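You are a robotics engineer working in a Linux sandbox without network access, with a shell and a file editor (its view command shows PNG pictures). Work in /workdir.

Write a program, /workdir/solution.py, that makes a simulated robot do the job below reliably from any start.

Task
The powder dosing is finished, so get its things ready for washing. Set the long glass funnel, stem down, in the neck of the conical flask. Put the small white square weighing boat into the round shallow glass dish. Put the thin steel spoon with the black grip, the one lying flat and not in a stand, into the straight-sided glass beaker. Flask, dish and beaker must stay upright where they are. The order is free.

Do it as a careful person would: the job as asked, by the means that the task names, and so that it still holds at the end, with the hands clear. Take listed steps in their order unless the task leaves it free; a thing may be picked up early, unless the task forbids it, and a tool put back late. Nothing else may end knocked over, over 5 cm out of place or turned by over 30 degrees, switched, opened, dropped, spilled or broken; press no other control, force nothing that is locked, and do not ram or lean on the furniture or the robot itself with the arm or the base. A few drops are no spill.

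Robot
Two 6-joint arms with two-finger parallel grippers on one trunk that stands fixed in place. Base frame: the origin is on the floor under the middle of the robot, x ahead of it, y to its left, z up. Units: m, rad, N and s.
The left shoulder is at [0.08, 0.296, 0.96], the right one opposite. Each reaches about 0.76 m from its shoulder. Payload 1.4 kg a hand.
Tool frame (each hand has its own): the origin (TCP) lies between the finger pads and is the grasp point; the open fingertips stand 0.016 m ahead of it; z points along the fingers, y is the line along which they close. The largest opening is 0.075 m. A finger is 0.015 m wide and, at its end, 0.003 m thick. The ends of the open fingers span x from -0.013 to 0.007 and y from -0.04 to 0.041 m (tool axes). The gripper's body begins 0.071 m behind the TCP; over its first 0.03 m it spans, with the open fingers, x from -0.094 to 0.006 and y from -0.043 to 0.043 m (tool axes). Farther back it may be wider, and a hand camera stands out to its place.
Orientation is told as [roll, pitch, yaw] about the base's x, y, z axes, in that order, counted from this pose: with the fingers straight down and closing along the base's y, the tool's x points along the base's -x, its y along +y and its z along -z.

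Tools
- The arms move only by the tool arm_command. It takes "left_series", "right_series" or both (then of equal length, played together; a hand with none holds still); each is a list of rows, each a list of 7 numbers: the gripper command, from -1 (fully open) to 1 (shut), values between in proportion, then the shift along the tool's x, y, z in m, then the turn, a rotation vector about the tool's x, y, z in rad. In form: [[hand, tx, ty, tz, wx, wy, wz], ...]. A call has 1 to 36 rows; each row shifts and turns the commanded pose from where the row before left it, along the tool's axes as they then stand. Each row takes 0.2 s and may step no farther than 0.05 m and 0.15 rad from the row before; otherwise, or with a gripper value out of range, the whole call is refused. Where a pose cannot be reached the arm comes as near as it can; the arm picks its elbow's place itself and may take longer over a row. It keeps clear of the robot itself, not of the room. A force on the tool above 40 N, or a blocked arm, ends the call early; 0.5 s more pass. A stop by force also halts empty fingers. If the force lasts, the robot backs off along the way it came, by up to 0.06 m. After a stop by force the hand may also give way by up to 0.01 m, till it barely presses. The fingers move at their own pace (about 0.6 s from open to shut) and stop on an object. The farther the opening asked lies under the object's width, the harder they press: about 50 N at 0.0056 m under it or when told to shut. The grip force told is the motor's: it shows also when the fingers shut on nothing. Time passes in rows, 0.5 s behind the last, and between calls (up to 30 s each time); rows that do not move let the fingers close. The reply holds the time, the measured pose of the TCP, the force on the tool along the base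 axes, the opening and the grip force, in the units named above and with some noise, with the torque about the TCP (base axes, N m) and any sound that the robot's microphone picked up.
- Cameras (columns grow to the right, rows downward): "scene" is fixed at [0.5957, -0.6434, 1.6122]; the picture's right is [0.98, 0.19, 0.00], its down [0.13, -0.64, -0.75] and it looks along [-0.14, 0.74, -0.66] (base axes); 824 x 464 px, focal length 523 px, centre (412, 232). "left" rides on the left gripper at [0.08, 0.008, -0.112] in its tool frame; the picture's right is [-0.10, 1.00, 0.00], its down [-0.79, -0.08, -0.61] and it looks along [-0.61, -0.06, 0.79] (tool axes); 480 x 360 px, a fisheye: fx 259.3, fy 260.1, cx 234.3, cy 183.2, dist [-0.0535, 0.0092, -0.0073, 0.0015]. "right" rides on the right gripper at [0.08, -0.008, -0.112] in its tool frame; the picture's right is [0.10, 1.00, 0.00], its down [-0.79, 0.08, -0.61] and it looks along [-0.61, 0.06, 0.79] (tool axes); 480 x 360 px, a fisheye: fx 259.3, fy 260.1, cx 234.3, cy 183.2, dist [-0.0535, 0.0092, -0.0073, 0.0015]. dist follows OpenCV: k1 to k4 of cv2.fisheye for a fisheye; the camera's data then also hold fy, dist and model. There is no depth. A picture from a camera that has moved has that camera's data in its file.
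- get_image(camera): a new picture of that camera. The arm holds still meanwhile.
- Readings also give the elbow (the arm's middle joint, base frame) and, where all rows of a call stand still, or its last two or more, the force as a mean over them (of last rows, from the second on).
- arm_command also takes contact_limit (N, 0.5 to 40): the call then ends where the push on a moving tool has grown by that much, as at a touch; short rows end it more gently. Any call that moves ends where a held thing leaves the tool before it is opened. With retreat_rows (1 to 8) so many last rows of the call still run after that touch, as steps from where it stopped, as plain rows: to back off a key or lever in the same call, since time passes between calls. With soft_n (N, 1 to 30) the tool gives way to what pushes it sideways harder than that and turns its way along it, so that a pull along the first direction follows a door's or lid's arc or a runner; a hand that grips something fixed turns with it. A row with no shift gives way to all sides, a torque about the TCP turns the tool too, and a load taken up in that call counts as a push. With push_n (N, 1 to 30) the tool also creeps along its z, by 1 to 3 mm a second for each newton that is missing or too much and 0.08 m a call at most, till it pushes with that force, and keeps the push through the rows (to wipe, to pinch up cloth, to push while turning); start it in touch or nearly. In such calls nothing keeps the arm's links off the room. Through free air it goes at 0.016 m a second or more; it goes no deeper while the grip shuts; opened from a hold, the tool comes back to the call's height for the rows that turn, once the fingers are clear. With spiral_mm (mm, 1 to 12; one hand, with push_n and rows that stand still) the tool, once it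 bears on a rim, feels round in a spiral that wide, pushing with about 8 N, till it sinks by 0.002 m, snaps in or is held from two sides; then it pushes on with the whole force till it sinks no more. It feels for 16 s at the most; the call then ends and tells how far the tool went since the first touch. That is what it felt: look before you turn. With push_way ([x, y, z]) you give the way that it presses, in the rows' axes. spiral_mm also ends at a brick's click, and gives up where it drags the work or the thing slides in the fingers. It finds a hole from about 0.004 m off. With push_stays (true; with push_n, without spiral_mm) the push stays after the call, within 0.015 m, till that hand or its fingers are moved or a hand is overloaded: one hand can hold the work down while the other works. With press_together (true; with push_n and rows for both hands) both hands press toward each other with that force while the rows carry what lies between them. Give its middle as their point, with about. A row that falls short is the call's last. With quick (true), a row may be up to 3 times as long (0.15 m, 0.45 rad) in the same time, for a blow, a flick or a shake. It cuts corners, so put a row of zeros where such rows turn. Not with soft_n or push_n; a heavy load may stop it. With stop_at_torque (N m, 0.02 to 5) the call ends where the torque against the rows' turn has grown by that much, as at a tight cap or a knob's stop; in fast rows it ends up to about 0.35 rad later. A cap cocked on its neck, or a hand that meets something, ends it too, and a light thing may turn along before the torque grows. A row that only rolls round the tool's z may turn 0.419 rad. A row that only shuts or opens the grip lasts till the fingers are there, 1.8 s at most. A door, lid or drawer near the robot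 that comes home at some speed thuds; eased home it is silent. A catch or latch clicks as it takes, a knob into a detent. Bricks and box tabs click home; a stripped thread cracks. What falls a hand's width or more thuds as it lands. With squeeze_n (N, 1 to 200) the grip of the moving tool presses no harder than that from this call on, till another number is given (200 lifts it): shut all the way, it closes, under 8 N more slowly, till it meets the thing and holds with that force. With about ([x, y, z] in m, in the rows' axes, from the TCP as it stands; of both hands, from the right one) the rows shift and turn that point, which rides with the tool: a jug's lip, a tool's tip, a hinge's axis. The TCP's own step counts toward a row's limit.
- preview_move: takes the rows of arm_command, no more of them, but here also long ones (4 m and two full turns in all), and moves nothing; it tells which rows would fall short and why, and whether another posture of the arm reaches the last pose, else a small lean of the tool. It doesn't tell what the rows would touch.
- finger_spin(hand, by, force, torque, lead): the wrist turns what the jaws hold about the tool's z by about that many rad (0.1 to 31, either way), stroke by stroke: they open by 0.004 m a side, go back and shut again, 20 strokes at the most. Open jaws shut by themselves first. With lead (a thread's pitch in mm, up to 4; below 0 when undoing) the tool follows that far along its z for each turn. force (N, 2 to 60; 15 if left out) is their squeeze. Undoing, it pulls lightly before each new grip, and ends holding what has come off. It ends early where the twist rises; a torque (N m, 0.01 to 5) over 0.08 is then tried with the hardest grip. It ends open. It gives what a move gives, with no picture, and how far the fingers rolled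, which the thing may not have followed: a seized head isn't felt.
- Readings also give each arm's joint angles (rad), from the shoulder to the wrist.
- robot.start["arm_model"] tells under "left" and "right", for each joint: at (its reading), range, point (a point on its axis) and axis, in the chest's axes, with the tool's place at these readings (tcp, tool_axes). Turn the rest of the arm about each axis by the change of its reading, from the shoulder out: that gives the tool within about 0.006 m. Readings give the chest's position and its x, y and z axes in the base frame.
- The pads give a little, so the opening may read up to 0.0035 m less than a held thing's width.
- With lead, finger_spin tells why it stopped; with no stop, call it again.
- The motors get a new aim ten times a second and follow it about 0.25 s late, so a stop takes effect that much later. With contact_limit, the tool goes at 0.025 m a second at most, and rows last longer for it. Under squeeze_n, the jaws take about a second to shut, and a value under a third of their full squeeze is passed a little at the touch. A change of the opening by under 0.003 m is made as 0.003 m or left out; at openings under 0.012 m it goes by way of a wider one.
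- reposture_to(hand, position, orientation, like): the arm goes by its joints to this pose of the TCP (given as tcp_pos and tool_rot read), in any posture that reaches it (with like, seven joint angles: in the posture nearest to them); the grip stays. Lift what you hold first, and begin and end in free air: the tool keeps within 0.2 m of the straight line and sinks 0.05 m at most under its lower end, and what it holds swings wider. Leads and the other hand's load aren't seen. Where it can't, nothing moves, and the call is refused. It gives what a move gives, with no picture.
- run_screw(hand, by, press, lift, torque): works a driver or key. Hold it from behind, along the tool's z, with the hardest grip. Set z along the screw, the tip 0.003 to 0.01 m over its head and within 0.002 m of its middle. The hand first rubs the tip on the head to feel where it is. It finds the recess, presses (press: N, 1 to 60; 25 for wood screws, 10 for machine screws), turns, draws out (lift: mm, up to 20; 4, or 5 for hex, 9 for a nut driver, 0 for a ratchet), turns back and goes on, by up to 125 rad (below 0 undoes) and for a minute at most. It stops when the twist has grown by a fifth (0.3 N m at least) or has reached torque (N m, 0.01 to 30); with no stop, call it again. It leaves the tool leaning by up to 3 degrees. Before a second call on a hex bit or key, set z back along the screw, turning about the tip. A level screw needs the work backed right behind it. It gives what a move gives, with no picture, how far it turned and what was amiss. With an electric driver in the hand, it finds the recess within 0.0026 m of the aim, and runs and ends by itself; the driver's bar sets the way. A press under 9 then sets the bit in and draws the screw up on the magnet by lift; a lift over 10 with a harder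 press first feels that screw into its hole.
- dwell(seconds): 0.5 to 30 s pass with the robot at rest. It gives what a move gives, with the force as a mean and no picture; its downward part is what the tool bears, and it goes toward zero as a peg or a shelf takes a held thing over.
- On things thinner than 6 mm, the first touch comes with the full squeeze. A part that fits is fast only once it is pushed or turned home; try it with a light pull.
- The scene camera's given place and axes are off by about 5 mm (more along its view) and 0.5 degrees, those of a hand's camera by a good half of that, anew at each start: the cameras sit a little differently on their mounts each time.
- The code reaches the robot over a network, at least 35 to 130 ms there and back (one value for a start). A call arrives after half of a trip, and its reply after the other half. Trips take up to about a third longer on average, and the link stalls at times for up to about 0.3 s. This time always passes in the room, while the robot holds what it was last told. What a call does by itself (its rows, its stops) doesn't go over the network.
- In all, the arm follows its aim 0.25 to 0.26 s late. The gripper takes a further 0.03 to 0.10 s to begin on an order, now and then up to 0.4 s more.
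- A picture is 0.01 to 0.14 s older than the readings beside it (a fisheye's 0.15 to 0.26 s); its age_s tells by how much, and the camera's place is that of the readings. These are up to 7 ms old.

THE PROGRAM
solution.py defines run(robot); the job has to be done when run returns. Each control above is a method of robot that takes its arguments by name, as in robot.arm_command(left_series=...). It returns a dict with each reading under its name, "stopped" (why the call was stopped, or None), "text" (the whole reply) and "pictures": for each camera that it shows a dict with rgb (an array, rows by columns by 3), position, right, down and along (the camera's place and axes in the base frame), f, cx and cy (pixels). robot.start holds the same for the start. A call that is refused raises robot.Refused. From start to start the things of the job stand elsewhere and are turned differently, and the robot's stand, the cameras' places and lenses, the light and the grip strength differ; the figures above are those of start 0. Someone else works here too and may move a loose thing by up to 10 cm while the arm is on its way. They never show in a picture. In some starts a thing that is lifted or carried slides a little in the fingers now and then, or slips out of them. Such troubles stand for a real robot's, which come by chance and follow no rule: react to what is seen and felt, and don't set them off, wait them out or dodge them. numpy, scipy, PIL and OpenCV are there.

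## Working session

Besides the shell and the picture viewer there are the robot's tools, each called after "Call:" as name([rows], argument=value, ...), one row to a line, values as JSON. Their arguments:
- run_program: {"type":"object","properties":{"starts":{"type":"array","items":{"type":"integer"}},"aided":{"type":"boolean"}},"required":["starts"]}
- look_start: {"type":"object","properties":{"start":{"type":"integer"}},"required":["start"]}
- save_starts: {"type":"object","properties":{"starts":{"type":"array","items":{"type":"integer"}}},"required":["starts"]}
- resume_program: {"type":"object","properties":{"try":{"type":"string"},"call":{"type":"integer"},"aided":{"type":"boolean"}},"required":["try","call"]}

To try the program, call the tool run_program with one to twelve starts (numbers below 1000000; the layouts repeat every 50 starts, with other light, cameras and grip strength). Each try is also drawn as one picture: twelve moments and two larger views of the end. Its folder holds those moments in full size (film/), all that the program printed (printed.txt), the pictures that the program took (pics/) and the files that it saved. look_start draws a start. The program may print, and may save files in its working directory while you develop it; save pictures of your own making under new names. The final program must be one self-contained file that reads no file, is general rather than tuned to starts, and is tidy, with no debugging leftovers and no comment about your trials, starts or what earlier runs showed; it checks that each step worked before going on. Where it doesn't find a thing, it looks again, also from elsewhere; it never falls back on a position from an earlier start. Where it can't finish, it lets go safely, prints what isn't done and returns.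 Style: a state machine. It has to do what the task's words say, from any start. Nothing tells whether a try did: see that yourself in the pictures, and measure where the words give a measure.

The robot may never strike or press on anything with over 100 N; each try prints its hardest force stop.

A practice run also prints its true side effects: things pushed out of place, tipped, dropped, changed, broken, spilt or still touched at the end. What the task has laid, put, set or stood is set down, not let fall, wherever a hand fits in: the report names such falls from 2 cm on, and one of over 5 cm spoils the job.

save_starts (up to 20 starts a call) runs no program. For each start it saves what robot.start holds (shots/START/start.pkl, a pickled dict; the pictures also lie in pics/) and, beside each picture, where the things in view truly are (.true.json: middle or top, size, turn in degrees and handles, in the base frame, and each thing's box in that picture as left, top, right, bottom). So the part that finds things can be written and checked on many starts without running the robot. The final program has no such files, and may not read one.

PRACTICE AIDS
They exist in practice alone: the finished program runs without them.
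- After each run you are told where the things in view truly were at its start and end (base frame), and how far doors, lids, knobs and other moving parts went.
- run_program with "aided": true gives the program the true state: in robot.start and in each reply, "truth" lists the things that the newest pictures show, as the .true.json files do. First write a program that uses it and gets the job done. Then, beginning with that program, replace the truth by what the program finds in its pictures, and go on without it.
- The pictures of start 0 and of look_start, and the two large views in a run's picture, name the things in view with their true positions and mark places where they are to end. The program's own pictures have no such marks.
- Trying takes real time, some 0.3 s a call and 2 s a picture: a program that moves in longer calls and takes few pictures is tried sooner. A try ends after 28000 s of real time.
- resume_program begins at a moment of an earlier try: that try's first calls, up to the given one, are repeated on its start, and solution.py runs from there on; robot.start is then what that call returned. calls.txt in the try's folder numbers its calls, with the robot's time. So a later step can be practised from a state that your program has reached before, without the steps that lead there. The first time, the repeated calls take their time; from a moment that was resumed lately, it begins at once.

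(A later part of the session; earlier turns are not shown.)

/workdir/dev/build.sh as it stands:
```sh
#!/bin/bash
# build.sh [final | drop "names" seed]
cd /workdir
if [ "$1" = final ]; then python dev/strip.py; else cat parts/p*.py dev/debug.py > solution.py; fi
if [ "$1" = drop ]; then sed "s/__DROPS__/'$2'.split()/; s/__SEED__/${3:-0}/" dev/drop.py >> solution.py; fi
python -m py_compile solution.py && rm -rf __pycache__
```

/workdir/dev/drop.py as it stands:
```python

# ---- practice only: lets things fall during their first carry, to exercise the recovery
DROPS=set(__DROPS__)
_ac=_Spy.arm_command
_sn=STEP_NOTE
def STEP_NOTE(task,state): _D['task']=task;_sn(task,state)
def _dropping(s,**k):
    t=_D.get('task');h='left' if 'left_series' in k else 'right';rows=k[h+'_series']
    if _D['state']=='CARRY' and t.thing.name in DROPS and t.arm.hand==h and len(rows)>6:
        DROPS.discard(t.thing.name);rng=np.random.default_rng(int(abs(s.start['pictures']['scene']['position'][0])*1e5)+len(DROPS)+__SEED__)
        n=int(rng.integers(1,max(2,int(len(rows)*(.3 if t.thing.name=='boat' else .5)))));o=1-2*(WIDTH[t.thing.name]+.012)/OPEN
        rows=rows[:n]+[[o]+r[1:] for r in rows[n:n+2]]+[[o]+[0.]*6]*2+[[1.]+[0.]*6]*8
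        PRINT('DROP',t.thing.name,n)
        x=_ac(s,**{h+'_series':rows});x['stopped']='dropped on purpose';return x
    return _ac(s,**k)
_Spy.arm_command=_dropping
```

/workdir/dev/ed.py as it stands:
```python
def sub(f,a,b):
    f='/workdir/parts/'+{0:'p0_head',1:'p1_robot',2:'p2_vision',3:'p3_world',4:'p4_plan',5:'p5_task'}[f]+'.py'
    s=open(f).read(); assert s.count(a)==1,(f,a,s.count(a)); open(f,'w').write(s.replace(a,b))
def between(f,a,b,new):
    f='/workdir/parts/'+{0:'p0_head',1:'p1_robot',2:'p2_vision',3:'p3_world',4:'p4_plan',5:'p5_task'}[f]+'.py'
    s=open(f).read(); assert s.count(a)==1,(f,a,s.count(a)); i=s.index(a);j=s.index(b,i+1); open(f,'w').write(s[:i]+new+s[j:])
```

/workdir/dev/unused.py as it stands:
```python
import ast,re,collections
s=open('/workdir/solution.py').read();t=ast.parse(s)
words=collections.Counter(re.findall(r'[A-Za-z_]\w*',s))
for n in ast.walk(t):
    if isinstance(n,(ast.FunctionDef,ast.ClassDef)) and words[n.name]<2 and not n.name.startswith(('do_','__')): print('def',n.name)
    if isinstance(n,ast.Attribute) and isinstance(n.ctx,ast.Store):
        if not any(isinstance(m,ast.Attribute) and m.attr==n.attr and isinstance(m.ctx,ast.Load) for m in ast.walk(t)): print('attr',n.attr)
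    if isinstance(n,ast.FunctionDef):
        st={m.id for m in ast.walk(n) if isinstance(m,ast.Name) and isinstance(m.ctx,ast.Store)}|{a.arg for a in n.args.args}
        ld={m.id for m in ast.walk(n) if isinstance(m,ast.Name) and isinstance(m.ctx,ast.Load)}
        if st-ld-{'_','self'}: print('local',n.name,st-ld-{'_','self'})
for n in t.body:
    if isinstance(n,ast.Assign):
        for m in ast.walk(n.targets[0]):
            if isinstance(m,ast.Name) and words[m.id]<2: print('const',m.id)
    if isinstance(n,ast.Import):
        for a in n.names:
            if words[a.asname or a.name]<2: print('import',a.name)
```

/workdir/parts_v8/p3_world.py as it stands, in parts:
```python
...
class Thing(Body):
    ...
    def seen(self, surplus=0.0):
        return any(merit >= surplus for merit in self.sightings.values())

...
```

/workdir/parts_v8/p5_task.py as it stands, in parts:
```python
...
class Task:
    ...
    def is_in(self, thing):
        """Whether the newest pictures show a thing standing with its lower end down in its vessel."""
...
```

```bash
cd /workdir; cat parts/p3_world.py
```

```text
# ---------------------------------------------------------------------- what the robot knows

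NAMES = ("beaker", "funnel", "flask", "dish", "spoon", "boat")
VESSEL = {"boat": "dish", "spoon": "beaker", "funnel": "flask"}
BENCH_AREA = np.array([[0.33, -0.56], [0.9, 0.56]])
# The merit of an outline that confirms a thing at its place, and the merit that finds it anew.
SEEN = {"beaker": 0.22, "funnel": 0.22, "flask": 0.22, "dish": 0.27, "spoon": 0.38, "boat": 0.22, "gripper": 0.22}
SEEN_OFF_BENCH = {"funnel": 0.22, "spoon": 0.25, "boat": 0.22}
FOUND = {"beaker": 0.37, "funnel": 0.34, "flask": 0.34, "dish": 0.36, "spoon": 0.45, "boat": 0.34}
CLEARLY = 0.12                                # merit beyond SEEN that leaves no doubt
FAINT = 0.15                                  # how far short of FOUND a find is still worth a vote
SLIP = {"boat": spread([0.001, 0, 0.001], [0, 3 * DEG, 0]),         # how each may slide in the fingers
        "spoon": spread([0.005, 0, 0.005], [0, 14 * DEG, 0]), "funnel": spread([0.007, 0, 0.004], [0, 12 * DEG, 0])}


class Arm:
    """One arm: its readings and, by the belief's calibration, where it truly is."""

    ZEROS = 2 * DEG                                           # spreads: of the joints' zeros,
    SAG = 0.003                                               # of their give per N m,
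    ROOT = spread(0.006, 0.3 * DEG)                           # of the arm's footing,
    PLAY = np.array([0.15, 0.15, 0.2, 0.3, 0.35, 0.35]) * DEG  # of the joints from stop to stop
    MOUNT = spread([0.003, 0.002, 0.0035], 0.3 * DEG)         # and of the camera on the hand

    def __init__(self, hand, belief, start):
        self.hand, self.belief = hand, belief
        self.slots, self.mount_slots = belief.claim(21), belief.claim(6)
        self.joints, self.opening = self.joints_in(start), start[hand + "_opening"]
        self.grip, self.lead = -1.0, np.zeros(6)              # as commanded: the fingers; the aim's lead on the joints
        self.mount = compose(inverse(links(hand, self.joints)[3]), camera_pose(start["pictures"][hand]))

    def joints_in(self, reading):
        q, s = reading[self.hand + "_joint angles"], -SIDE[self.hand]
        return np.array([s * q[0], q[1], q[3], q[4], s * (q[5] - np.pi / 2), s * q[6]])

    def read(self, reading):
        joints = self.joints_in(reading)
        travel = np.linalg.norm(joints - self.joints)
        if travel > 0.004:
            self.belief.forget(self.slots[15:], 0.9 * np.exp(-travel / 0.7))
        self.joints, self.opening = joints, reading[self.hand + "_opening"]

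    def joint_errors(self, joints, states):
        upper, fore, wrist, tool = links(self.hand, joints)
        s, e, w, h = (np.sum(point * spin(2, joints[..., 0])[..., 0], -1) for point in
                      (upper[0], fore[0], wrist[0], tool[0] - apply(tool[1], HAND - 0.05 * UP)))
        torques = 9.8 * np.stack([1.1 * e + 0.5 * w + 1.45 * h - 3.05 * s, 0.5 * w + 1.45 * h - 1.95 * e,
                                  1.2 * (h - w)], -1)
        v = states[..., self.slots]
        sag = (0.002 + self.SAG * v[..., 6:9]) * torques
        return self.ZEROS * v[..., :6] + self.PLAY * v[..., 15:] + sag @ np.eye(6)[1:4]

    def footing(self, states):
        root = arm_root(self.hand), np.eye(3)
        return compose(twisted(root, self.ROOT * states[..., self.slots[9:15]]), inverse(root))

    def frames(self, joints, states=None):
        """True frames of the links for joint readings."""
        states = self.belief.mean if states is None else states
        footing = self.footing(states)
        return [compose(footing, frame) for frame in links(self.hand, joints + self.joint_errors(joints, states))]

    def pose_at(self, states):
        return self.frames(self.joints, states)[3]

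    def pose(self):
        return self.pose_at(self.belief.mean)

    def mount_at(self, states):
        return twisted(self.mount, self.MOUNT * states[..., self.mount_slots])

    def camera(self):
        return Body(self.hand, np.r_[self.slots, self.mount_slots],
                    lambda states: compose(self.pose_at(states), self.mount_at(states)))

    def solve(self, pose):
        """Joint readings that truly put the tool at the poses, and the room left to the arm's limits (m)."""
        true, reach = joints_for(self.hand, compose(inverse(self.footing(self.belief.mean)), pose))
        joints = true - self.joint_errors(true - self.joint_errors(true, self.belief.mean), self.belief.mean)
        too_straight = np.maximum(0.45 - joints[..., 2:3], 0)         # out of reach, the elbow still stays bent
        return joints + too_straight * [0, -0.49, 1, -0.51, 0, 0], np.minimum(joint_room(joints), reach - 0.002)

    def balls(self, joints, opening):
        frames = self.frames(joints)
        return np.concatenate([placed(frame, balls) for frame, balls in
                               zip(frames, LINK_BALLS + (hand_balls(self.hand, opening),))], -2)


class Thing(Body):
    """One of the job's things; it rests on the bench, or has a holder: a hand or a vessel."""

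    def __init__(self, name, belief):
        super().__init__(name, belief.claim(6), None)
        self.own, self.belief, self.holder, self.doubt = self.slots, belief, None, None
        self.known, self.sought, self.fallen = False, True, False
        self.sightings = {}                         # merit beyond what is needed, in the newest pictures that can tell
        self.witnesses, self.evidence = set(), 0.0  # the cameras that have seen it where it was found; their last vote
        self.proven = False                         # whether they have left no doubt of it
        self.bed = self.backdrop = None             # its pose and the scene before it was taken up

    def pose(self):
        return self.pose_at(self.belief.mean)

    def seen(self, surplus=0.0):
        return any(merit >= surplus for merit in self.sightings.values())

    def missed(self):
        return bool(self.sightings) and not self.seen()

    def vote(self):
        """Sums up the sightings; the search for the thing ends when two cameras bear it out."""
        if self.sightings:
            self.evidence = sum(max(merit, -0.08) for merit in self.sightings.values())
        self.proven |= self.evidence > 2 * CLEARLY
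        if len(self.witnesses) > 1 and self.seen() and (self.holder or self.evidence > CLEARLY):
            self.sought = False
        return self.evidence

    def question(self):
        self.sought, self.witnesses = True, set()

    def rest(self, pose, shape, askew=False):
        """Puts the thing on the bench; askew, it may lean on something."""
        angles = np.array([12 * askew, 12 * askew, 10 * (self.name in VESSEL)]) * DEG
        doubt = spread([0.02, 0.02, 0.004 * askew], angles)
        self.belief.forget(self.own)
        self.slots, self.doubt, self.holder, self.sightings = self.own, doubt, None, {}
        self.shape, self.known, self.witnesses, self.evidence, self.proven = shape, True, set(), 0.0, False
        self.pose_at = lambda states: twisted(pose, doubt * states[..., self.own])

    def attach(self, holder, seat, doubt, pivot=0.0):
        """Seats the thing in a holder; in doubt, it turns about the point of its z axis at pivot."""
        if self.holder is None:
            self.bed = self.pose()
        self.belief.forget(self.own)
        self.slots, self.doubt, self.holder, self.sightings = np.r_[self.own, holder.slots], doubt, holder, {}
        seat, back = compose(seat, (pivot * UP, np.eye(3))), (-pivot * UP, np.eye(3))
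        self.pose_at = lambda states: compose(holder.pose_at(states),
                                              compose(twisted(seat, doubt * states[..., self.own]), back))

    def lose(self):
        self.known, self.sought, self.holder, self.sightings, self.evidence = False, True, None, {}, 0.0

    def seat(self):
        return compose(inverse(self.holder.pose()), self.pose())

    def loosen(self, by):
        self.belief.loosen(self.own, np.divide(by, self.doubt, out=np.zeros(6), where=self.doubt > 0))


class World:
    """Keeps track of arms, cameras and things."""

    def __init__(self, robot):
        self.robot, self.belief, self.rng = robot, Belief(), np.random.default_rng(0)
        self.arms = {hand: Arm(hand, self.belief, robot.start) for hand in SIDE}
        self.things = {name: Thing(name, self.belief) for name in NAMES}
        self.trial = Thing("spoon", self.belief)
        slots, given = self.belief.claim(6), camera_pose(robot.start["pictures"]["scene"])
        doubt = spread(0.006, 0.45 * DEG)
        self.scene = Body("scene", slots, lambda states: twisted(given, doubt * states[..., slots]))

    def load_of(self, arm):
        return next(((thing.name, thing.seat()) for thing in self.things.values() if thing.holder is arm), None)

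    def calibrate_mount(self, arm, picture):
        """Finds how the camera sits on its hand from the open fingers in its picture."""
        view = View(picture, Body(arm.hand, arm.mount_slots, arm.mount_at))
        origin = np.zeros(3), np.eye(3)
        fingers = Body("gripper", arm.mount_slots, lambda states: twisted(origin, 0 * states[..., :6]))
        merit, _, state = self.best_fit(view, fingers)
        if merit > SEEN["gripper"]:
            self.belief.fit([(view, fingers)], state, (1.5, 1), keep=True)

    def view(self, camera, picture):
        """The picture, with all that the robot's own body hides marked."""
        view = View(picture, self.scene if camera == "scene" else self.arms[camera].camera())
        eye = view.pose_at(self.belief.mean)
        for arm in self.arms.values():
            if arm.hand != camera:
                view.hide(arm.balls(arm.joints, arm.opening), eye, 0.004)
                continue
            mount = arm.mount_at(self.belief.mean)
            finger = np.vstack([FINGER_EDGE, [[-0.06, 0.0375, -0.06], [0.006, 0.0375, -0.06]]])
            for side in (1, -1):
                view.hide_hull((finger + [0, (arm.opening - OPEN) / 2, 0]) * [1, side, 1], mount)
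            view.hide_hull(np.array(list(itertools.product((-0.09, 0.008), (-0.052, 0.052), (-0.061, -0.07)))), mount)
        return view

    def best_fit(self, view, thing, count=1200):
        """The best match of a thing near its believed pose: merit, share in view and state."""
        states = self.belief.draws(np.union1d(view.slots, thing.slots), count, self.rng)
        rough = view.match(thing.shape, thing.pose_at(states), view.pose_at(states), 2, 2)[0]
        best = -np.inf, 0.0, 0.0, None
        for k in [0, *np.argsort(-rough)[:3]]:
            state, cost = self.belief.fit([(view, thing)], states[k])
            merit, share = view.match(thing.shape, thing.pose_at(state), view.pose_at(state))
            if merit - 0.004 * cost > best[0] and cost < 30:
                best = merit - 0.004 * cost, merit / max(share, 0.3), share, state
        return best[1:]

    def track(self, view, thing, surplus=0.0):
        """Takes in the view if it shows the thing about where it is believed to be; tells whether it did."""
        thing.sightings.pop(view.name, None)
        if view.match(thing.shape, thing.pose(), view.pose_at(self.belief.mean))[1] < 0.25:
            return False
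        fits, shape = {}, thing.shape
        for thing.shape in {shape} | {posture[0] for posture in POSTURES[thing.name] if thing.fallen}:
            fits[thing.shape] = self.best_fit(view, thing)
        best = max(sorted(fits), key=lambda each: fits[each][0] - UNLIKELY.get(each, 0))
        merit, share, state = fits[best]
        NOTE(view, thing, merit, share)
        merit -= (SEEN_OFF_BENCH if thing.holder else SEEN)[thing.name]
        thing.shape = best if merit >= surplus else shape
        if merit >= surplus:
            self.belief.fit([(view, thing)], state, (1.5, 1), keep=True)
            thing.witnesses.add(view.name)
        if merit >= surplus or merit < 0 and (share > 0.5 or state is None):
            thing.sightings[view.name] = merit
        return merit >= surplus

    def sweep(self, view, posture, area, yaws, bare=True):
        """The best place for a thing in this posture on this part of the bench, bare or not, with its merit."""
        shape, eye = posture[0], view.pose_at(self.belief.mean)
        x, y = (grid.ravel() for grid in np.meshgrid(*(np.arange(a, b, 0.005) for a, b in area.T)))
        spots = (np.stack([x, y, BENCH + 0 * x], -1) - eye[0]) @ eye[1]
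        inside = (spots[:, 2] > 0) & (np.abs(view.project(spots) - view.centre) < view.centre + 20).all(1)
        doubt = bare * view.doubt(shape, resting(posture, x, y, yaws[0]), eye)
        x, y, doubt = (values[inside & (doubt < 0.35)] for values in (x, y, doubt))
        rough = []
        for yaw, first in itertools.product(yaws, range(0, len(x), 4000)):
            part = slice(first, first + 4000)
            poses = resting(posture, x[part], y[part], yaw)
            merit = view.match(shape, poses, eye, 2 if view.name == "scene" else 3, 2)[0] - doubt[part]
            rough += [(merit[k], *poses[0][k, :2], yaw) for k in np.argsort(-merit)[:12]]
        tried, best = [], (0.0, None)
        for _, *place in sorted(rough, reverse=True):
            if len(tried) < 10 and all((np.abs(np.subtract(place, old)) > [0.008, 0.008, 0.15]).any() for old in tried):
                tried.append(place)
                self.trial.rest(resting(posture, *place), shape)
                state, cost = self.belief.fit([(view, self.trial)], windows=(4, 3, 2.5, 2, 1.5, 1))
                pose, camera = self.trial.pose_at(state), view.pose_at(state)
                merit, share = view.match(shape, pose, camera)
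                merit = merit / max(share, 0.75) - bare * view.doubt(shape, pose, camera) - 0.004 * cost
                if merit > best[0]:
                    best = merit, pose
        return best

    def search(self, view, thing):
        """The poses on the bench at which this view may show the thing, with their outlines and merits."""
        area, yaw = BENCH_AREA, 0.0
        if not thing.sought:
            area = np.clip(thing.pose()[0][:2] + [[-0.14], [0.14]], *BENCH_AREA)
            yaw = yaw_of(thing.pose())
        usable, eye = view.usable.copy(), view.pose_at(self.belief.mean)
        for other in self.things.values():
            if other is not thing and other.sightings.get(view.name, -1) >= 0:
                points = outline(other.shape, compose(inverse(other.pose()), eye)[0])[0]
                view.hide(placed(other.pose(), np.c_[points, np.full(len(points), 0.001)]), eye, 0)
        finds = []
        for posture in POSTURES[thing.name][:None if thing.fallen else 1]:
            lies = posture[2] % 180 > 0
            yaws = np.arange(0, 360, 5) if lies else np.arange(0, 90 if thing.name == "boat" else 180, 15)
            near = (np.cos(yaws * DEG) > 0.97) | (not lies) | thing.fallen
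            for some in filter(len, (yaws[near], yaws[~near]) if thing.name in VESSEL else [yaws[:1]]):
                merit, pose = self.sweep(view, posture, area, yaw + some * DEG)
                NOTE(view, thing, merit, -1 if merit > FOUND[thing.name] else -2)
                finds.append((pose, posture[0], merit))
                if merit > FOUND[thing.name]:
                    break
        if thing.name == "boat" and thing.fallen and self.things["dish"].known:
            area = self.things["dish"].pose()[0][:2] + [[-0.03], [0.031]]
            merit, pose = self.sweep(view, POSTURES["boat"][0], area, np.arange(0, 90, 15) * DEG, False)
            NOTE(view, thing, merit, -1 if merit > FOUND[thing.name] else -2)
            finds += [(pose, "boat", merit)] if merit > FOUND["boat"] else []
        view.usable = usable
        return finds

    def find(self, views, thing):
        """Searches for a thing that is unknown or may have left its place. All views vote on each find;
        a faint one counts only where two of them show it clearly."""
        def settle(body, finder, pose, shape):
            dish, eye = self.things["dish"], finder.pose_at(self.belief.mean)[0]
            on_dish = thing.name == "boat" and dish.known and np.linalg.norm(pose[0] - dish.pose()[0]) < 0.07
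            body.rest(shifted(pose, 0.005 * on_dish * (eye - pose[0]) / (eye - pose[0])[2]), shape, on_dish)
            for view in sorted(views, key=lambda view: view is not finder):
                self.track(view, body)
            return body.vote()

        self.trial.name = thing.name
        enough = 0 if thing.seen(CLEARLY) and not thing.sought else CLEARLY
        best = thing.evidence + 0.14 if thing.known else -np.inf, None
        least = FOUND[thing.name] - FAINT * (thing.sought and len(views) > 1)
        for view in views:
            if thing.sightings.get(view.name, -1 if thing.sought else 1) >= enough:
                continue
            for pose, shape, merit in self.search(view, thing):
                if merit > least:
                    with self.belief.supposing():
                        votes = settle(self.trial, view, pose, shape)
                    clear = sum(each > CLEARLY for each in self.trial.sightings.values())
                    PRINT("    cand", thing.name, view.name, round(merit, 2), pose[0][:2].round(3), {k[0]: round(float(v), 2) for k, v in self.trial.sightings.items()})
                    if votes > best[0] and (merit > FOUND[thing.name] or clear > 1):
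                        best = votes, (view, pose, shape)
        if best[1]:
            NOTE(best[1][0], thing, best[0], -3)
            settle(thing, *best[1])

    def pairings(self, views):
        """Each known thing with each view that can show it; a hand's camera can't tell how its load has slid."""
        for thing, view in itertools.product(sorted(self.things.values(), key=lambda each: bool(each.holder)), views):
            if thing.known and thing.holder is not self.arms.get(view.name, False):
                moved = view.name == "scene" and thing.holder and thing.backdrop
                yield view.against(*thing.backdrop) if moved else view, thing

    def study(self, pictures):
        """Takes in all that these pictures, taken together, show; returns the views."""
        views = [self.view(camera, picture) for camera, picture in pictures.items()]
        for thing in self.things.values():
            thing.sightings = {}
            if thing.known:
                thing.loosen(spread(0.0005, 0.25 * DEG))
        pairs = self.pairings(views)
        for surplus in (CLEARLY, 0):
            pairs = [pair for pair in pairs if not self.track(*pair, surplus)]
        for view in views:
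            if view.name in self.arms and not self.load_of(self.arms[view.name]):
                self.recalibrate(view)
        for view, thing in pairs:
            if thing.sightings.get(view.name, 0) < 0 and isinstance(thing.holder, Arm):
                thing.loosen(SLIP[thing.name])
                self.track(view, thing)
        for thing in self.things.values():
            thing.vote()
            if thing.sought or thing.holder is None:
                self.find(views, thing)
        SHOW(self, views, [])
        return views

    def recalibrate(self, view):
        """Takes back the trust in an arm whose camera shows the things all beside their places."""
        def merits(states, *coarse):
            camera = view.pose_at(states)
            return np.array([view.match(thing.shape, thing.pose_at(states), camera, *coarse)[0] for thing in things])

        things = [thing for thing in self.things.values() if thing.holder is None and view.name in thing.sightings]
        if sum(thing.sightings[view.name] < 0 for thing in things) < 1 or len(things) < 2 \
                or sum(thing.sightings[view.name] > CLEARLY for thing in things) > len(things) / 2:
            return
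        slots, pairs = self.arms[view.name].slots, [(view, thing) for thing in things]
        before = merits(self.belief.mean)
        with self.belief.supposing():
            self.belief.loosen(slots, 0.8)
            states = self.belief.draws(slots, 4000, self.rng)
            fits = [self.belief.fit(pairs, states[k])[0] for k in np.argsort(-merits(states, 3, 2).sum(0))[:5]]
        state = max(fits, key=lambda state: merits(state).sum())
        gains = np.sort(merits(state) - before)
        NOTE(view, things[0], gains.sum(), -5)
        if gains.sum() > 0.3 and gains[-2] > 0.08 and gains[0] > -0.03:
            NOTE(view, things[0], gains.sum(), -4)
            self.belief.loosen(slots, 0.8)
            self.belief.fit(pairs, state, (1.5, 1), keep=True)
            for thing in things:
                self.track(view, thing)


def NOTE(*a): pass
def SHOW(*a): pass
```

```bash
cd /workdir; cat dev/replay.py; cat dev/debug.py | head -80; ls runs/054_start471; cat runs/054_start471/pics/147_scene.json | head -c 1500
```

```text
"""replay(run, hook): runs a try's own solution.py on its recorded replies; hook(G,W,view,n,state) after each picture"""
import glob,pickle,cv2,numpy as np,os
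class End(BaseException): pass
def replay(name,hook,upto=10**9,src=None):
    d=sorted(glob.glob(f'/workdir/runs/{name}'))[-1];start,rep=pickle.load(open(d+'/log.pkl','rb'))
    G={};exec(compile(src or open(d+'/solution.py').read(),'sol','exec'),G);it=iter(rep)
    class R:
        class Refused(Exception): pass
        def nxt(s,kind):
            k,a,x=next(it)
            if k!=kind: print('diverged');raise End
            return x
        def get_image(s,**k):
            x=s.nxt('get_image')
            for p in x['pictures'].values(): p['rgb']=cv2.imdecode(p['rgb'],1)
            return x
        def arm_command(s,**k): return s.nxt('arm_command')
    R.start=start;D=G['_D']
    def show(W,view,views):
        hook(G,W,view,D['n'],D['state']);D['n']+=1
        if D['n']>upto: raise End
    G['SHOW']=show
    try: G['_run'](G['_Spy'](R()))
    except (End,StopIteration): pass
    return G

# ================= development only =================
import pickle,time
np.set_printoptions(precision=4,suppress=True,linewidth=200)
_TN={'glass funnel':'funnel','conical flask':'flask','white weighing boat':'boat','petri dish':'dish','powder spoon':'spoon','lab beaker':'beaker'}
_D=dict(log=[],replies=[],notes=[],n=0,truth={},ims=[],state='',last={})
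def PRINT(*a):
    if a[0]=='   short' and _D['log']: _D['log'][-1]+=' '.join(map(str,a))[2:];return
    if _D['log']: open('log.txt','a').write(_D['log'][-1]+'\n')
    _D['log'].append(' '.join(str(np.round(x,4)) if isinstance(x,float) else str(x).replace('\n','') for x in a))
def NOTE(v,t,m,s):
    if t is not _D['W'].trial: _D['notes'].append((v.name,t.name[:3],f'{m:.2f}'.replace('0.','.')+('' if s>.9 else 'gain' if s<-4.5 else 'RECAL' if s<-3.5 else 'TAKEN' if s<-2.5 else '?' if s<-1.5 else 'F' if s<0 else f'({s:.1f})'.replace('0.','.'))))
_wi=World.__init__
def _w(s,r): _D['W']=s;_wi(s,r)
World.__init__=_w
def STEP_NOTE(task,state): _D['state']=state.name;PRINT('==',state.name,'call',len(_D['replies']))
def _true_pose(name,t):
    c=np.array(t['centre'])
    if name in('funnel','spoon'):
        R=spin(2,np.radians(t['yaw']+180))@spin(1,np.radians(t['tilt']));return c+R[:,2]*(FUNNEL_STEM-.118 if name=='funnel' else SPOON_LENGTH-.062),R
    return c-UP*t['size'][2]/2,spin(2,np.radians(t['yaw']))
def SHOW(W,views,pairs):
    for view in views: _show(W,view,pairs)
    _D['notes'].clear();_D['truth']={}
def _show(W,view,pairs):
    for v,t in pairs:
        if v.name==view.name and isinstance(t.holder,Arm) and t.name!='boat': view=v
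    x=W.belief.mean;im=cv2.cvtColor((255*(view.gray/255)**.8).astype('u1'),cv2.COLOR_GRAY2BGR)
    im[...,0]=np.where(view.usable>0,im[...,0],np.minimum(im[...,0].astype(int)+50,255));im=cv2.resize(im,None,fx=2,fy=2,interpolation=cv2.INTER_CUBIC)
    for t in W.things.values():
        if not t.known: continue
        px,an,la,w,_=view.trace(t.shape,compose(inverse(view.pose_at(x)),t.pose()))
        for p,ww in zip(px,w):
            if ww>0 and abs(p).max()<3000: cv2.circle(im,(int((p[0]+.5)*8-2),int((p[1]+.5)*8-2)),6,(0,0,255) if t.sightings.get(view.name,-1)>=0 else (0,200,200),-1,cv2.LINE_AA,2)
    cv2.putText(im,f"{_D['n']} {_D['state']} {view.name}",(8,30),0,1,(0,160,0),2)
    cv2.imwrite(f"v{_D['n']:03d}.jpg",im,[1,80])
    e=[];T=_D['truth'];_D['last'].update(T);L=_D['last']
    for n,t in W.things.items():
        if n in VESSEL and n in T and t.known and isinstance(t.holder,Arm) and VESSEL[n] in L:
            tp=_true_pose(n,T[n]);tv=_true_pose(VESSEL[n],L[VESSEL[n]])[0];p=t.pose();v=W.things[VESSEL[n]].pose()[0]
            z=p[1][:,2];tl=np.radians(T[n]['tilt']);z=unit(z*[1,1,0])*np.sin(tl)+UP*np.cos(tl)
            true=np.array(T[n]['centre'])-z*{'funnel':.118,'spoon':.062,'boat':.005}[n]-tv;bel=p[0]-LOW_END[n]*p[1][:,2]-v
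            e.append(f"{n[:3]} tip{(true*1000).round(0)} err{((bel-true)*1000).round(0)} tilt {np.degrees(np.arccos(min(1,p[1][2,2]))):.0f}/{T[n]['tilt']}")
    N={}
    for c,n,m in _D['notes']:
        if c==view.name and m not in N.setdefault(n,[]): N[n].append(m)
    PRINT(f"v{_D['n']}",view.name,*(n+' '+','.join(m) for n,m in N.items()),'|',*e);_D['n']+=1
class _Spy:
    def __init__(s,r): s.r,s.start,s.Refused=r,r.start,r.Refused
    def get_image(s,**k):
        x=s.r.get_image(**k);_D['truth'].update({_TN.get(t['name']):t for t in x.get('truth',[])})
        _D['replies'].append(('get_image',k,{a:({c:{f:(cv2.imencode('.png',v)[1] if f=='rgb' else v) for f,v in p.items()} for c,p in b.items()} if a=='pictures' else b) for a,b in x.items()}));return x
    def reposture_to(s,**k):
        x=s.r.reposture_to(**k);_D['replies'].append(('arm_command',{k['hand']+'_series':[]},x));PRINT('REPOSTURE',x[k['hand']+'_joint angles']);return x
    def arm_command(s,**k):
        x=s.r.arm_command(**k);_D['replies'].append(('arm_command',k,x));h='left' if 'left_series' in k else 'right';rows=np.array(k[h+'_series'])
        extra=[l for l in x['text'].split('\n') if not l.startswith(('t:','left_','right_','chest','left joints','right joints'))]
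        PRINT('  ',h[0],len(rows),'d%.1f'%(1000*np.linalg.norm(rows[:,1:4].sum(0))),'t',x['t'],'o',x[h+'_opening'],x[h+'_finger_force'],'z',x[h+'_tcp_pos'][2],*extra);return x
_settle,_glide=Driver.settle,Driver.glide
def _s(self,arm,pose,point=np.zeros(3),*a,**k):
    _settle(self,arm,pose,point,*a,**k);PRINT('   settled',(1000*self.miss(arm,pose,point)).round(1))
def _g(self,arm,pose,*a,**k):
    r=_glide(self,arm,pose,*a,**k);_D['log'][-1]+=' miss '+str((twist_between(pose,arm.pose())*spread(1000,1/DEG)).round(1));return r
Driver.settle,Driver.glide=_s,_g
_run=run
def run(robot):
    t0=time.process_time()
    try: _run(_Spy(robot))
    finally:
        import resource;PRINT('cpu',round(time.process_time()-t0),'MB',resource.getrusage(0).ru_maxrss//1024)
        open('log.txt','w').write('\n'.join(_D['log'])+'\n');pickle.dump((dict(robot.start),_D['replies']),open('log.pkl','wb'))
calls.txt
film
film.png
pics
printed.txt
solution.py
{"position": [0.6636, -0.633, 1.6783], "right": [0.9617, 0.2742, 0.0], "down": [0.1996, -0.7, -0.6857], "along": [-0.188, 0.6594, -0.7279], "f": 477.8, "cx": 412.0, "cy": 232.0, "age_s": 0.112}
```

```bash
cd /workdir/dev; python - <<'EOF'
import cv2,numpy as np
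d='/workdir/runs/054_start471/pics/'
ims=[]
for n in ('034_left','036_left','042_left','148_left','151_left','155_left','159_left','168_left'):
    ims.append(cv2.imread(d+n+'.png'))
rows=[np.hstack(ims[:4]),np.hstack(ims[4:])]
cv2.imwrite('z.png',np.vstack(rows))
EOF
```

```text
(no output)
```

View /workdir/dev/z.png

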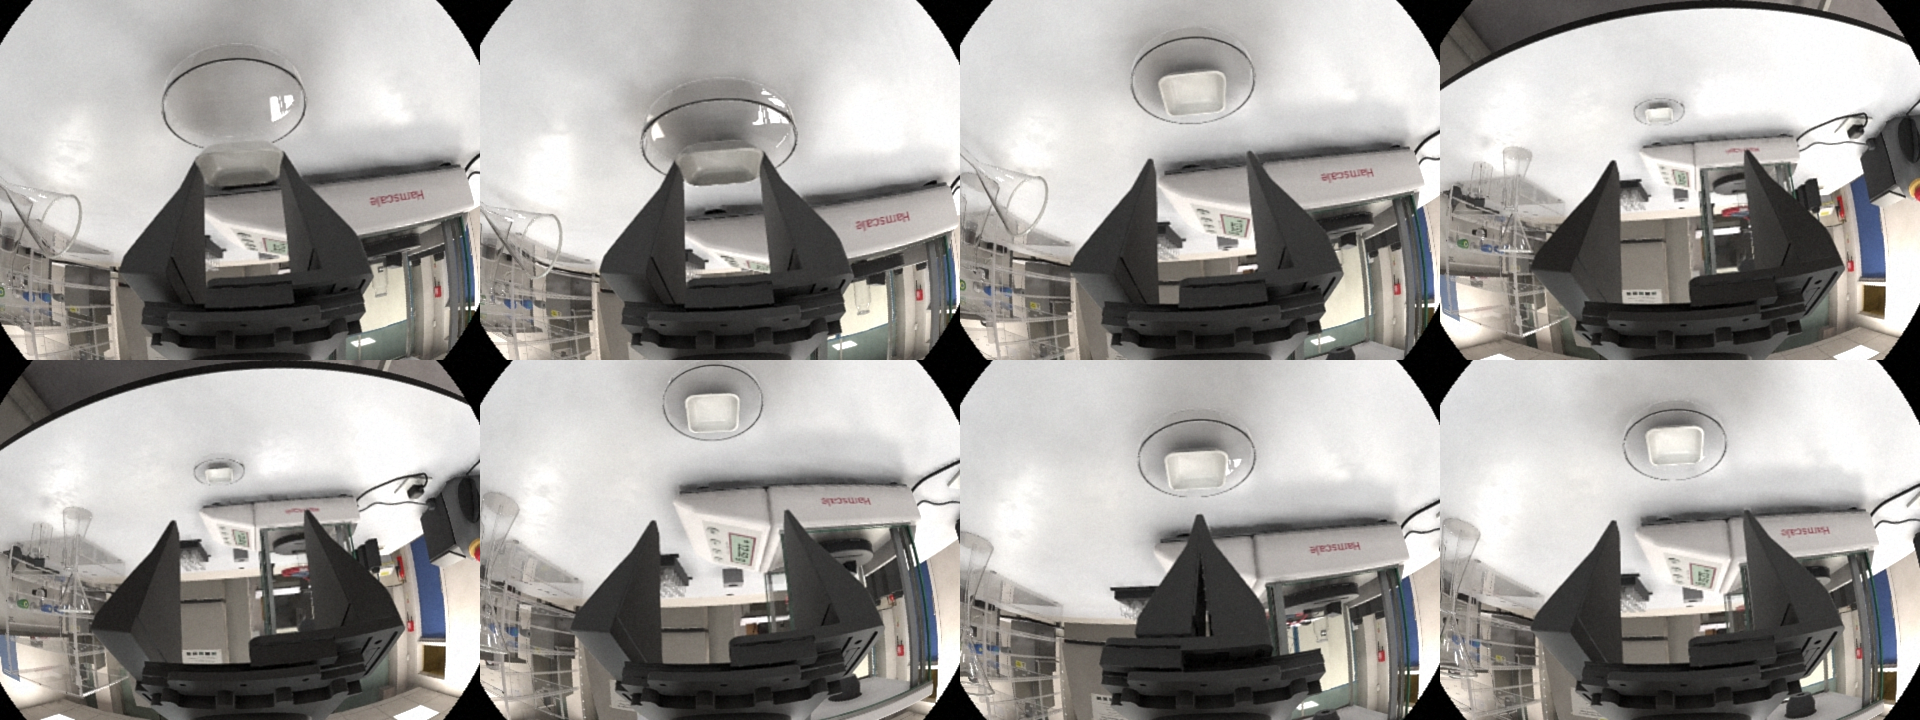

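```bash
cd /workdir/dev; cat > e_.py <<'EOF'
from ed import sub
sub(5,'''    def is_in(self, thing):''','''    def is_in(self, thing, slack=0.0):''')
sub(5,'''and np.hypot(*end[:2]) < radius
''','''and np.hypot(*end[:2]) < radius + slack
''')
sub(5,'''            if thing.seen() and not self.is_in(thing):
                self.done.remove(thing.name)
''','''            if thing.seen() and not self.is_in(thing, 0.004):         # it is seen from farther off now
                self.done.remove(thing.name)
                thing.fallen = True
''')
EOF
python e_.py; python - <<'EOF'
import cv2,numpy as np,glob
rows=[]
for r in ('053_start459','054_start452'):
    f=sorted(glob.glob(f'/workdir/runs/{r}/pics/*_left.png'))[1:9]
    print([x.split('/')[-1] for x in f])
    ims=[cv2.resize(cv2.imread(x),None,fx=.75,fy=.75,interpolation=cv2.INTER_AREA) for x in f]
    rows+=[np.hstack(ims[:4]),np.hstack(ims[4:])]
cv2.imwrite('z.png',np.vstack(rows))
EOF
```

```text
['005_left.png', '010_left.png', '012_left.png', '017_left.png', '019_left.png', '020_left.png', '027_left.png', '032_left.png']
['005_left.png', '010_left.png', '014_left.png', '016_left.png', '017_left.png', '025_left.png', '030_left.png', '034_left.png']
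```

View /workdir/dev/z.png

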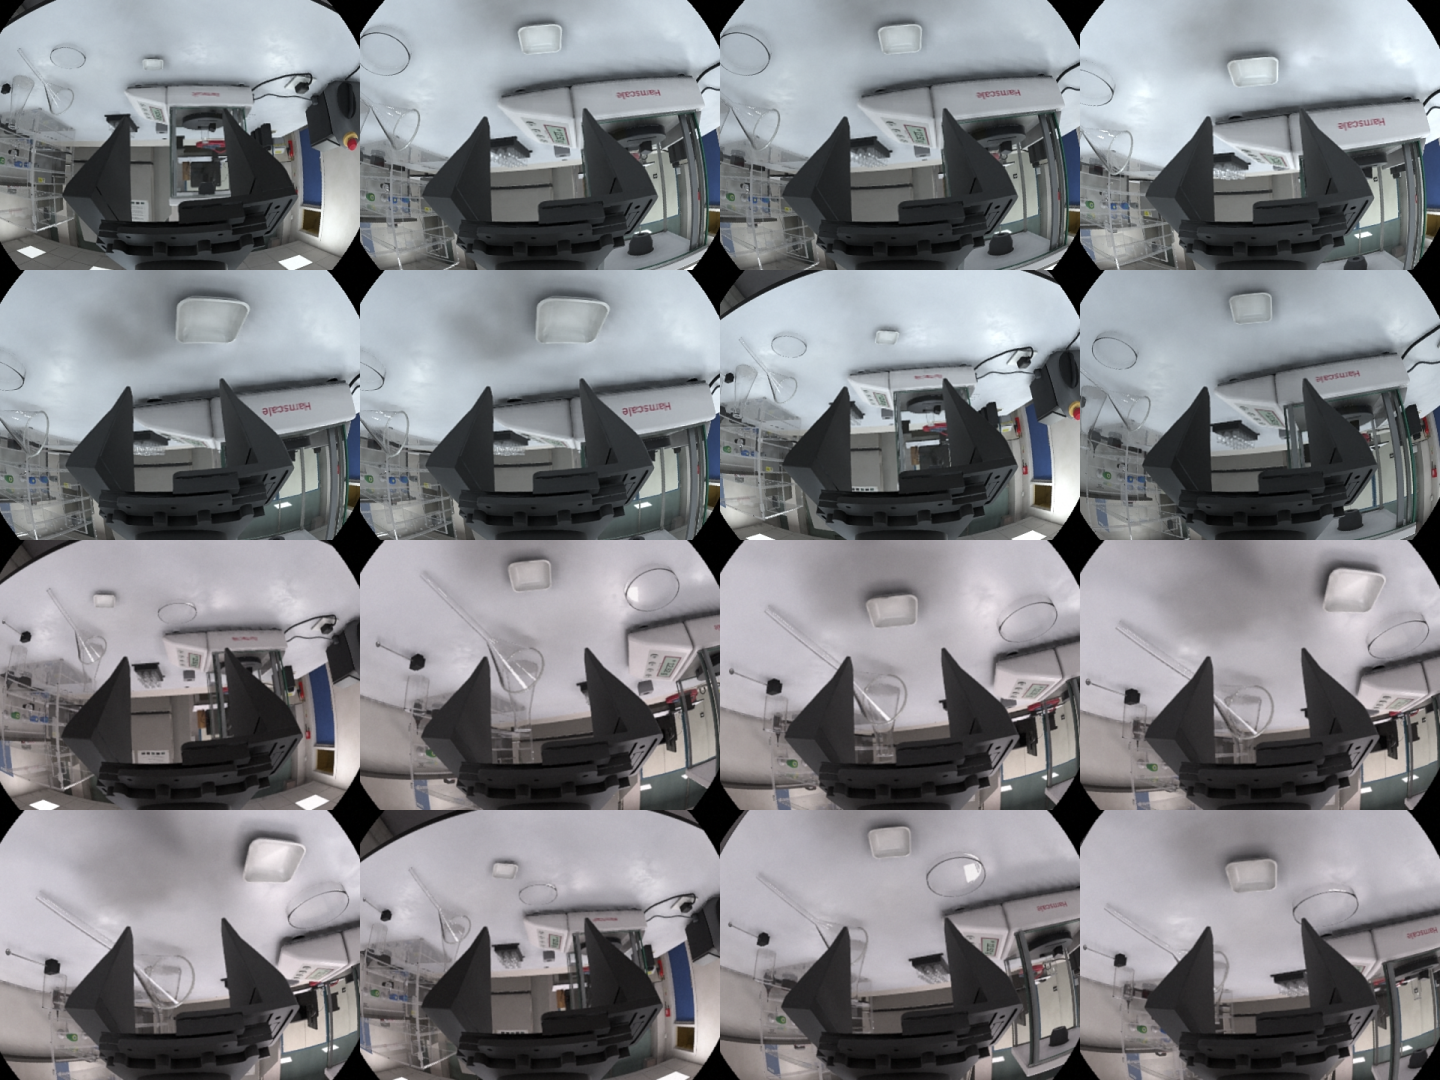

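```bash
cd /workdir; rm -rf parts_v9; cp -r parts parts_v9; dev/build.sh final; awk 'length>120' solution.py; cd dev; python unused.py; python smoke.py 162 | tail -4; cd ..; cp solution.py solution_final_v3.py; md5sum solution.py; diff solution_final_v2.py solution.py
```

```text
The boat is in the dish.
The spoon is in the beaker.
The funnel is in the flask.
162 t 114 elbow 0.78 real 5
8471113e9a65e785ca9c21f5b5221916  solution.py
1421c1421
<     def is_in(self, thing):
---
>     def is_in(self, thing, slack=0.0):
1428c1428
<         return thing.pose()[1][2, 2] > 0.65 and end[2] < height and np.hypot(*end[:2]) < radius
---
>         return thing.pose()[1][2, 2] > 0.65 and end[2] < height and np.hypot(*end[:2]) < radius + slack
1726c1726
<             if thing.seen() and not self.is_in(thing):
---
>             if thing.seen() and not self.is_in(thing, 0.004):         # it is seen from farther off now
1727a1728
>                 thing.fallen = True
```

Call:
run_program(starts=[521,450,456,461,468], aided=false)

```text
start 521: the program ran to its end; ended at 355 s after 189 calls; force stops 0; side effects: none; picture: runs/055_start521/film.png
truly, at the start (base frame, m): glass funnel middle [0.545, 0.0, 0.934], turned 180.0 degrees; conical flask middle [0.646, -0.113, 0.982], turned -15.0 degrees; white weighing boat middle [0.498, 0.102, 0.915], turned -134.0 degrees; petri dish middle [0.552, 0.262, 0.917], turned 115.0 degrees; powder spoon middle [0.51, -0.2, 0.924], turned -179.0 degrees; lab beaker middle [0.678, -0.284, 0.957], turned -155.0 degrees; balance power key middle [0.727, 0.245, 0.959], slid to -0.0 (shut 0.0, open 0.002)
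truly, at the end (base frame, m): glass funnel middle [0.645, -0.113, 1.029], turned 159.0 degrees; conical flask middle [0.646, -0.113, 0.982], turned -16.0 degrees; white weighing boat middle [0.553, 0.262, 0.919], turned -95.0 degrees; petri dish middle [0.552, 0.262, 0.917], turned 114.0 degrees; powder spoon middle [0.677, -0.291, 0.972], turned 170.0 degrees; lab beaker middle [0.678, -0.284, 0.957], turned -155.0 degrees; balance front door middle [0.692, 0.42, 1.099], slid to 0.0 (shut 0.0, open 0.16)
truly, parts that move: balance power key slides from 0 (shut) to 2 (open) mm: -0 at the start, -0 to -0 on the way, -0 at the end; balance front door slides from 0 (shut) to 160 (open) mm: 0 at the start, 0 to 0 on the way, 0 at the end; weighing pan slides from 0 (shut) to 3 (open) mm: 0 at the start, 0 to 0 on the way, 0 at the end; balance tare key slides from 0 (shut) to 2 (open) mm: -0 at the start, -0 to -0 on the way, -0 at the end; balance calibrate key slides from 0 (shut) to 2 (open) mm: -0 at the start, -0 to -0 on the way, -0 at the end; balance print key slides from 0 (shut) to 2 (open) mm: -0 at the start, -0 to -0 on the way, -0 at the end; balance far door slides from 0 (shut) to 160 (open) mm: 0 at the start, 0 to 0 on the way, 0 at the end; acrylic cabinet door turns from 0 (shut) to 100 (open) degrees: 0 at the start, 0 to 0 on the way, 0 at the end
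The boat is in the dish.
The spoon is in the beaker.
The funnel is in the flask.

start 450: the program ran to its end; ended at 221 s after 125 calls; force stops 0; side effects: none; picture: runs/055_start450/film.png
truly, at the start (base frame, m): glass funnel middle [0.545, 0.1, 0.934], turned 180.0 degrees; conical flask middle [0.707, -0.013, 0.982], turned 78.0 degrees; white weighing boat middle [0.462, 0.361, 0.915], turned 11.0 degrees; petri dish middle [0.53, 0.272, 0.917], turned -176.0 degrees; powder spoon middle [0.51, -0.1, 0.924], turned -179.0 degrees; lab beaker middle [0.586, -0.249, 0.957], turned 84.0 degrees; balance power key middle [0.727, 0.345, 0.959], slid to -0.0 (shut 0.0, open 0.002)
truly, at the end (base frame, m): glass funnel middle [0.709, -0.016, 1.029], turned 136.0 degrees; conical flask middle [0.709, -0.016, 0.982], turned 79.0 degrees; white weighing boat middle [0.53, 0.27, 0.919], turned -3.0 degrees; petri dish middle [0.53, 0.272, 0.917], turned -176.0 degrees; powder spoon middle [0.585, -0.252, 0.972], turned -169.0 degrees; lab beaker middle [0.586, -0.249, 0.957], turned 84.0 degrees; balance front door middle [0.692, 0.52, 1.099], slid to 0.0 (shut 0.0, open 0.16)
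truly, parts that move: balance power key slides from 0 (shut) to 2 (open) mm: -0 at the start, -0 to -0 on the way, -0 at the end; balance front door slides from 0 (shut) to 160 (open) mm: 0 at the start, 0 to 0 on the way, 0 at the end; weighing pan slides from 0 (shut) to 3 (open) mm: 0 at the start, 0 to 0 on the way, 0 at the end; balance far door slides from 0 (shut) to 160 (open) mm: 0 at the start, 0 to 0 on the way, 0 at the end; acrylic cabinet door turns from 0 (shut) to 100 (open) degrees: 0 at the start, 0 to 0 on the way, 0 at the end; lower acrylic tray slides from 0 (shut) to 170 (open) mm: 0 at the start, 0 to 0 on the way, 0 at the end; middle acrylic tray slides from 0 (shut) to 170 (open) mm: 0 at the start, 0 to 0 on the way, 0 at the end; top acrylic tray slides from 0 (shut) to 170 (open) mm: 0 at the start, 0 to 0 on the way, 0 at the end
The boat is in the dish.
The spoon is in the beaker.
The funnel is in the flask.

start 456: the program ran to its end; ended at 242 s after 139 calls; force stops 0; side effects: none; picture: runs/055_start456/film.png
truly, at the start (base frame, m): glass funnel middle [0.495, 0.05, 0.934], turned 180.0 degrees; conical flask middle [0.632, -0.074, 0.982], turned -77.0 degrees; white weighing boat middle [0.527, 0.337, 0.915], turned -171.0 degrees; petri dish middle [0.571, 0.174, 0.917], turned -68.0 degrees; powder spoon middle [0.46, -0.15, 0.924], turned -179.0 degrees; lab beaker middle [0.594, -0.301, 0.957], turned 141.0 degrees; balance power key middle [0.677, 0.295, 0.959], slid to -0.0 (shut 0.0, open 0.002); balance front door middle [0.642, 0.47, 1.099], slid to 0.0 (shut 0.0, open 0.16); balance tare key middle [0.717, 0.295, 0.959], slid to -0.0 (shut 0.0, open 0.002)
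truly, at the end (base frame, m): glass funnel middle [0.623, -0.076, 1.032], turned 146.0 degrees; conical flask middle [0.632, -0.074, 0.982], turned -77.0 degrees; white weighing boat middle [0.572, 0.171, 0.919], turned 167.0 degrees; petri dish middle [0.571, 0.174, 0.917], turned -68.0 degrees; powder spoon middle [0.591, -0.302, 0.971], turned 175.0 degrees; lab beaker middle [0.594, -0.301, 0.957], turned 141.0 degrees; balance front door middle [0.642, 0.47, 1.099], slid to 0.0 (shut 0.0, open 0.16); acrylic cabinet door middle [0.708, -0.332, 1.163], turned to 0.0 degrees (shut 0.0, open 100.0)
truly, parts that move: balance power key slides from 0 (shut) to 2 (open) mm: -0 at the start, -0 to -0 on the way, -0 at the end; balance front door slides from 0 (shut) to 160 (open) mm: 0 at the start, 0 to 0 on the way, 0 at the end; balance tare key slides from 0 (shut) to 2 (open) mm: -0 at the start, -0 to -0 on the way, -0 at the end; acrylic cabinet door turns from 0 (shut) to 100 (open) degrees: 0 at the start, 0 to 0 on the way, 0 at the end; weighing pan slides from 0 (shut) to 3 (open) mm: 0 at the start, 0 to 0 on the way, 0 at the end; balance far door slides from 0 (shut) to 160 (open) mm: 0 at the start, 0 to 0 on the way, 0 at the end; balance calibrate key slides from 0 (shut) to 2 (open) mm: -0 at the start, -0 to -0 on the way, -0 at the end; balance print key slides from 0 (shut) to 2 (open) mm: -0 at the start, -0 to -0 on the way, -0 at the end
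The boat is in the dish.
The spoon is in the beaker.
The funnel is in the flask.

start 461: the program ran to its end; ended at 311 s after 159 calls; force stops 0; side effects: none; picture: runs/055_start461/film.png
truly, at the start (base frame, m): glass funnel middle [0.545, -0.1, 0.934], turned 180.0 degrees; conical flask middle [0.791, -0.152, 0.982], turned 141.0 degrees; white weighing boat middle [0.474, 0.245, 0.915], turned -82.0 degrees; petri dish middle [0.494, 0.106, 0.917], turned -126.0 degrees; powder spoon middle [0.51, -0.3, 0.924], turned -179.0 degrees; lab beaker middle [0.669, -0.414, 0.957], turned -37.0 degrees; balance power key middle [0.727, 0.145, 0.959], slid to -0.0 (shut 0.0, open 0.002); analytical balance cord middle [0.628, 0.552, 0.919]
truly, at the end (base frame, m): glass funnel middle [0.791, -0.152, 1.029], turned 131.0 degrees; conical flask middle [0.791, -0.152, 0.982], turned 141.0 degrees; white weighing boat middle [0.495, 0.104, 0.919], turned -114.0 degrees; petri dish middle [0.494, 0.106, 0.917], turned -126.0 degrees; powder spoon middle [0.674, -0.422, 0.974], turned 150.0 degrees; lab beaker middle [0.669, -0.414, 0.957], turned -37.0 degrees; balance front door middle [0.692, 0.32, 1.099], slid to 0.0 (shut 0.0, open 0.16)
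truly, parts that move: balance power key slides from 0 (shut) to 2 (open) mm: -0 at the start, -0 to -0 on the way, -0 at the end; balance front door slides from 0 (shut) to 160 (open) mm: 0 at the start, 0 to 0 on the way, 0 at the end; weighing pan slides from 0 (shut) to 3 (open) mm: 0 at the start, 0 to 0 on the way, 0 at the end; balance far door slides from 0 (shut) to 160 (open) mm: 0 at the start, 0 to 0 on the way, 0 at the end; acrylic cabinet door turns from 0 (shut) to 100 (open) degrees: 0 at the start, 0 to 0 on the way, 0 at the end; lower acrylic tray slides from 0 (shut) to 170 (open) mm: 0 at the start, 0 to 0 on the way, 0 at the end; middle acrylic tray slides from 0 (shut) to 170 (open) mm: 0 at the start, 0 to 0 on the way, 0 at the end; top acrylic tray slides from 0 (shut) to 170 (open) mm: 0 at the start, 0 to 0 on the way, 0 at the end
Could not let go and draw back: the right arm is held up
The boat is in the dish.
The spoon is in the beaker.
The funnel is in the flask.

start 468: the program ran to its end; ended at 211 s after 128 calls; force stops 0; side effects: none; picture: runs/055_start468/film.png
truly, at the start (base frame, m): glass funnel middle [0.495, 0.1, 0.934], turned 180.0 degrees; conical flask middle [0.669, -0.007, 0.982], turned 96.0 degrees; white weighing boat middle [0.393, 0.255, 0.915], turned -12.0 degrees; petri dish middle [0.529, 0.351, 0.917], turned 100.0 degrees; powder spoon middle [0.46, -0.1, 0.924], turned -179.0 degrees; lab beaker middle [0.639, -0.213, 0.957], turned 163.0 degrees; balance power key middle [0.677, 0.345, 0.959], slid to -0.0 (shut 0.0, open 0.002); balance front door middle [0.642, 0.52, 1.099], slid to 0.0 (shut 0.0, open 0.16); balance tare key middle [0.717, 0.345, 0.959], slid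 to -0.0 (shut 0.0, open 0.002)
truly, at the end (base frame, m): glass funnel middle [0.668, -0.015, 1.032], turned 153.0 degrees; conical flask middle [0.669, -0.007, 0.982], turned 96.0 degrees; white weighing boat middle [0.528, 0.351, 0.919], turned 6.0 degrees; petri dish middle [0.529, 0.351, 0.917], turned 99.0 degrees; powder spoon middle [0.634, -0.211, 0.972], turned -138.0 degrees; lab beaker middle [0.639, -0.213, 0.957], turned 163.0 degrees; balance front door middle [0.642, 0.52, 1.099], slid to 0.0 (shut 0.0, open 0.16); acrylic cabinet door middle [0.708, -0.282, 1.163], turned to 0.0 degrees (shut 0.0, open 100.0)
truly, parts that move: balance power key slides from 0 (shut) to 2 (open) mm: -0 at the start, -0 to -0 on the way, -0 at the end; balance front door slides from 0 (shut) to 160 (open) mm: 0 at the start, 0 to 0 on the way, 0 at the end; balance tare key slides from 0 (shut) to 2 (open) mm: -0 at the start, -0 to -0 on the way, -0 at the end; acrylic cabinet door turns from 0 (shut) to 100 (open) degrees: 0 at the start, 0 to 0 on the way, 0 at the end; weighing pan slides from 0 (shut) to 3 (open) mm: 0 at the start, 0 to 0 on the way, 0 at the end; balance far door slides from 0 (shut) to 160 (open) mm: 0 at the start, 0 to 0 on the way, 0 at the end; lower acrylic tray slides from 0 (shut) to 170 (open) mm: 0 at the start, 0 to 0 on the way, 0 at the end; balance calibrate key slides from 0 (shut) to 2 (open) mm: -0 at the start, -0 to -0 on the way, -0 at the end
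The boat is in the dish.
The spoon is in the beaker.
The funnel is in the flask.
```

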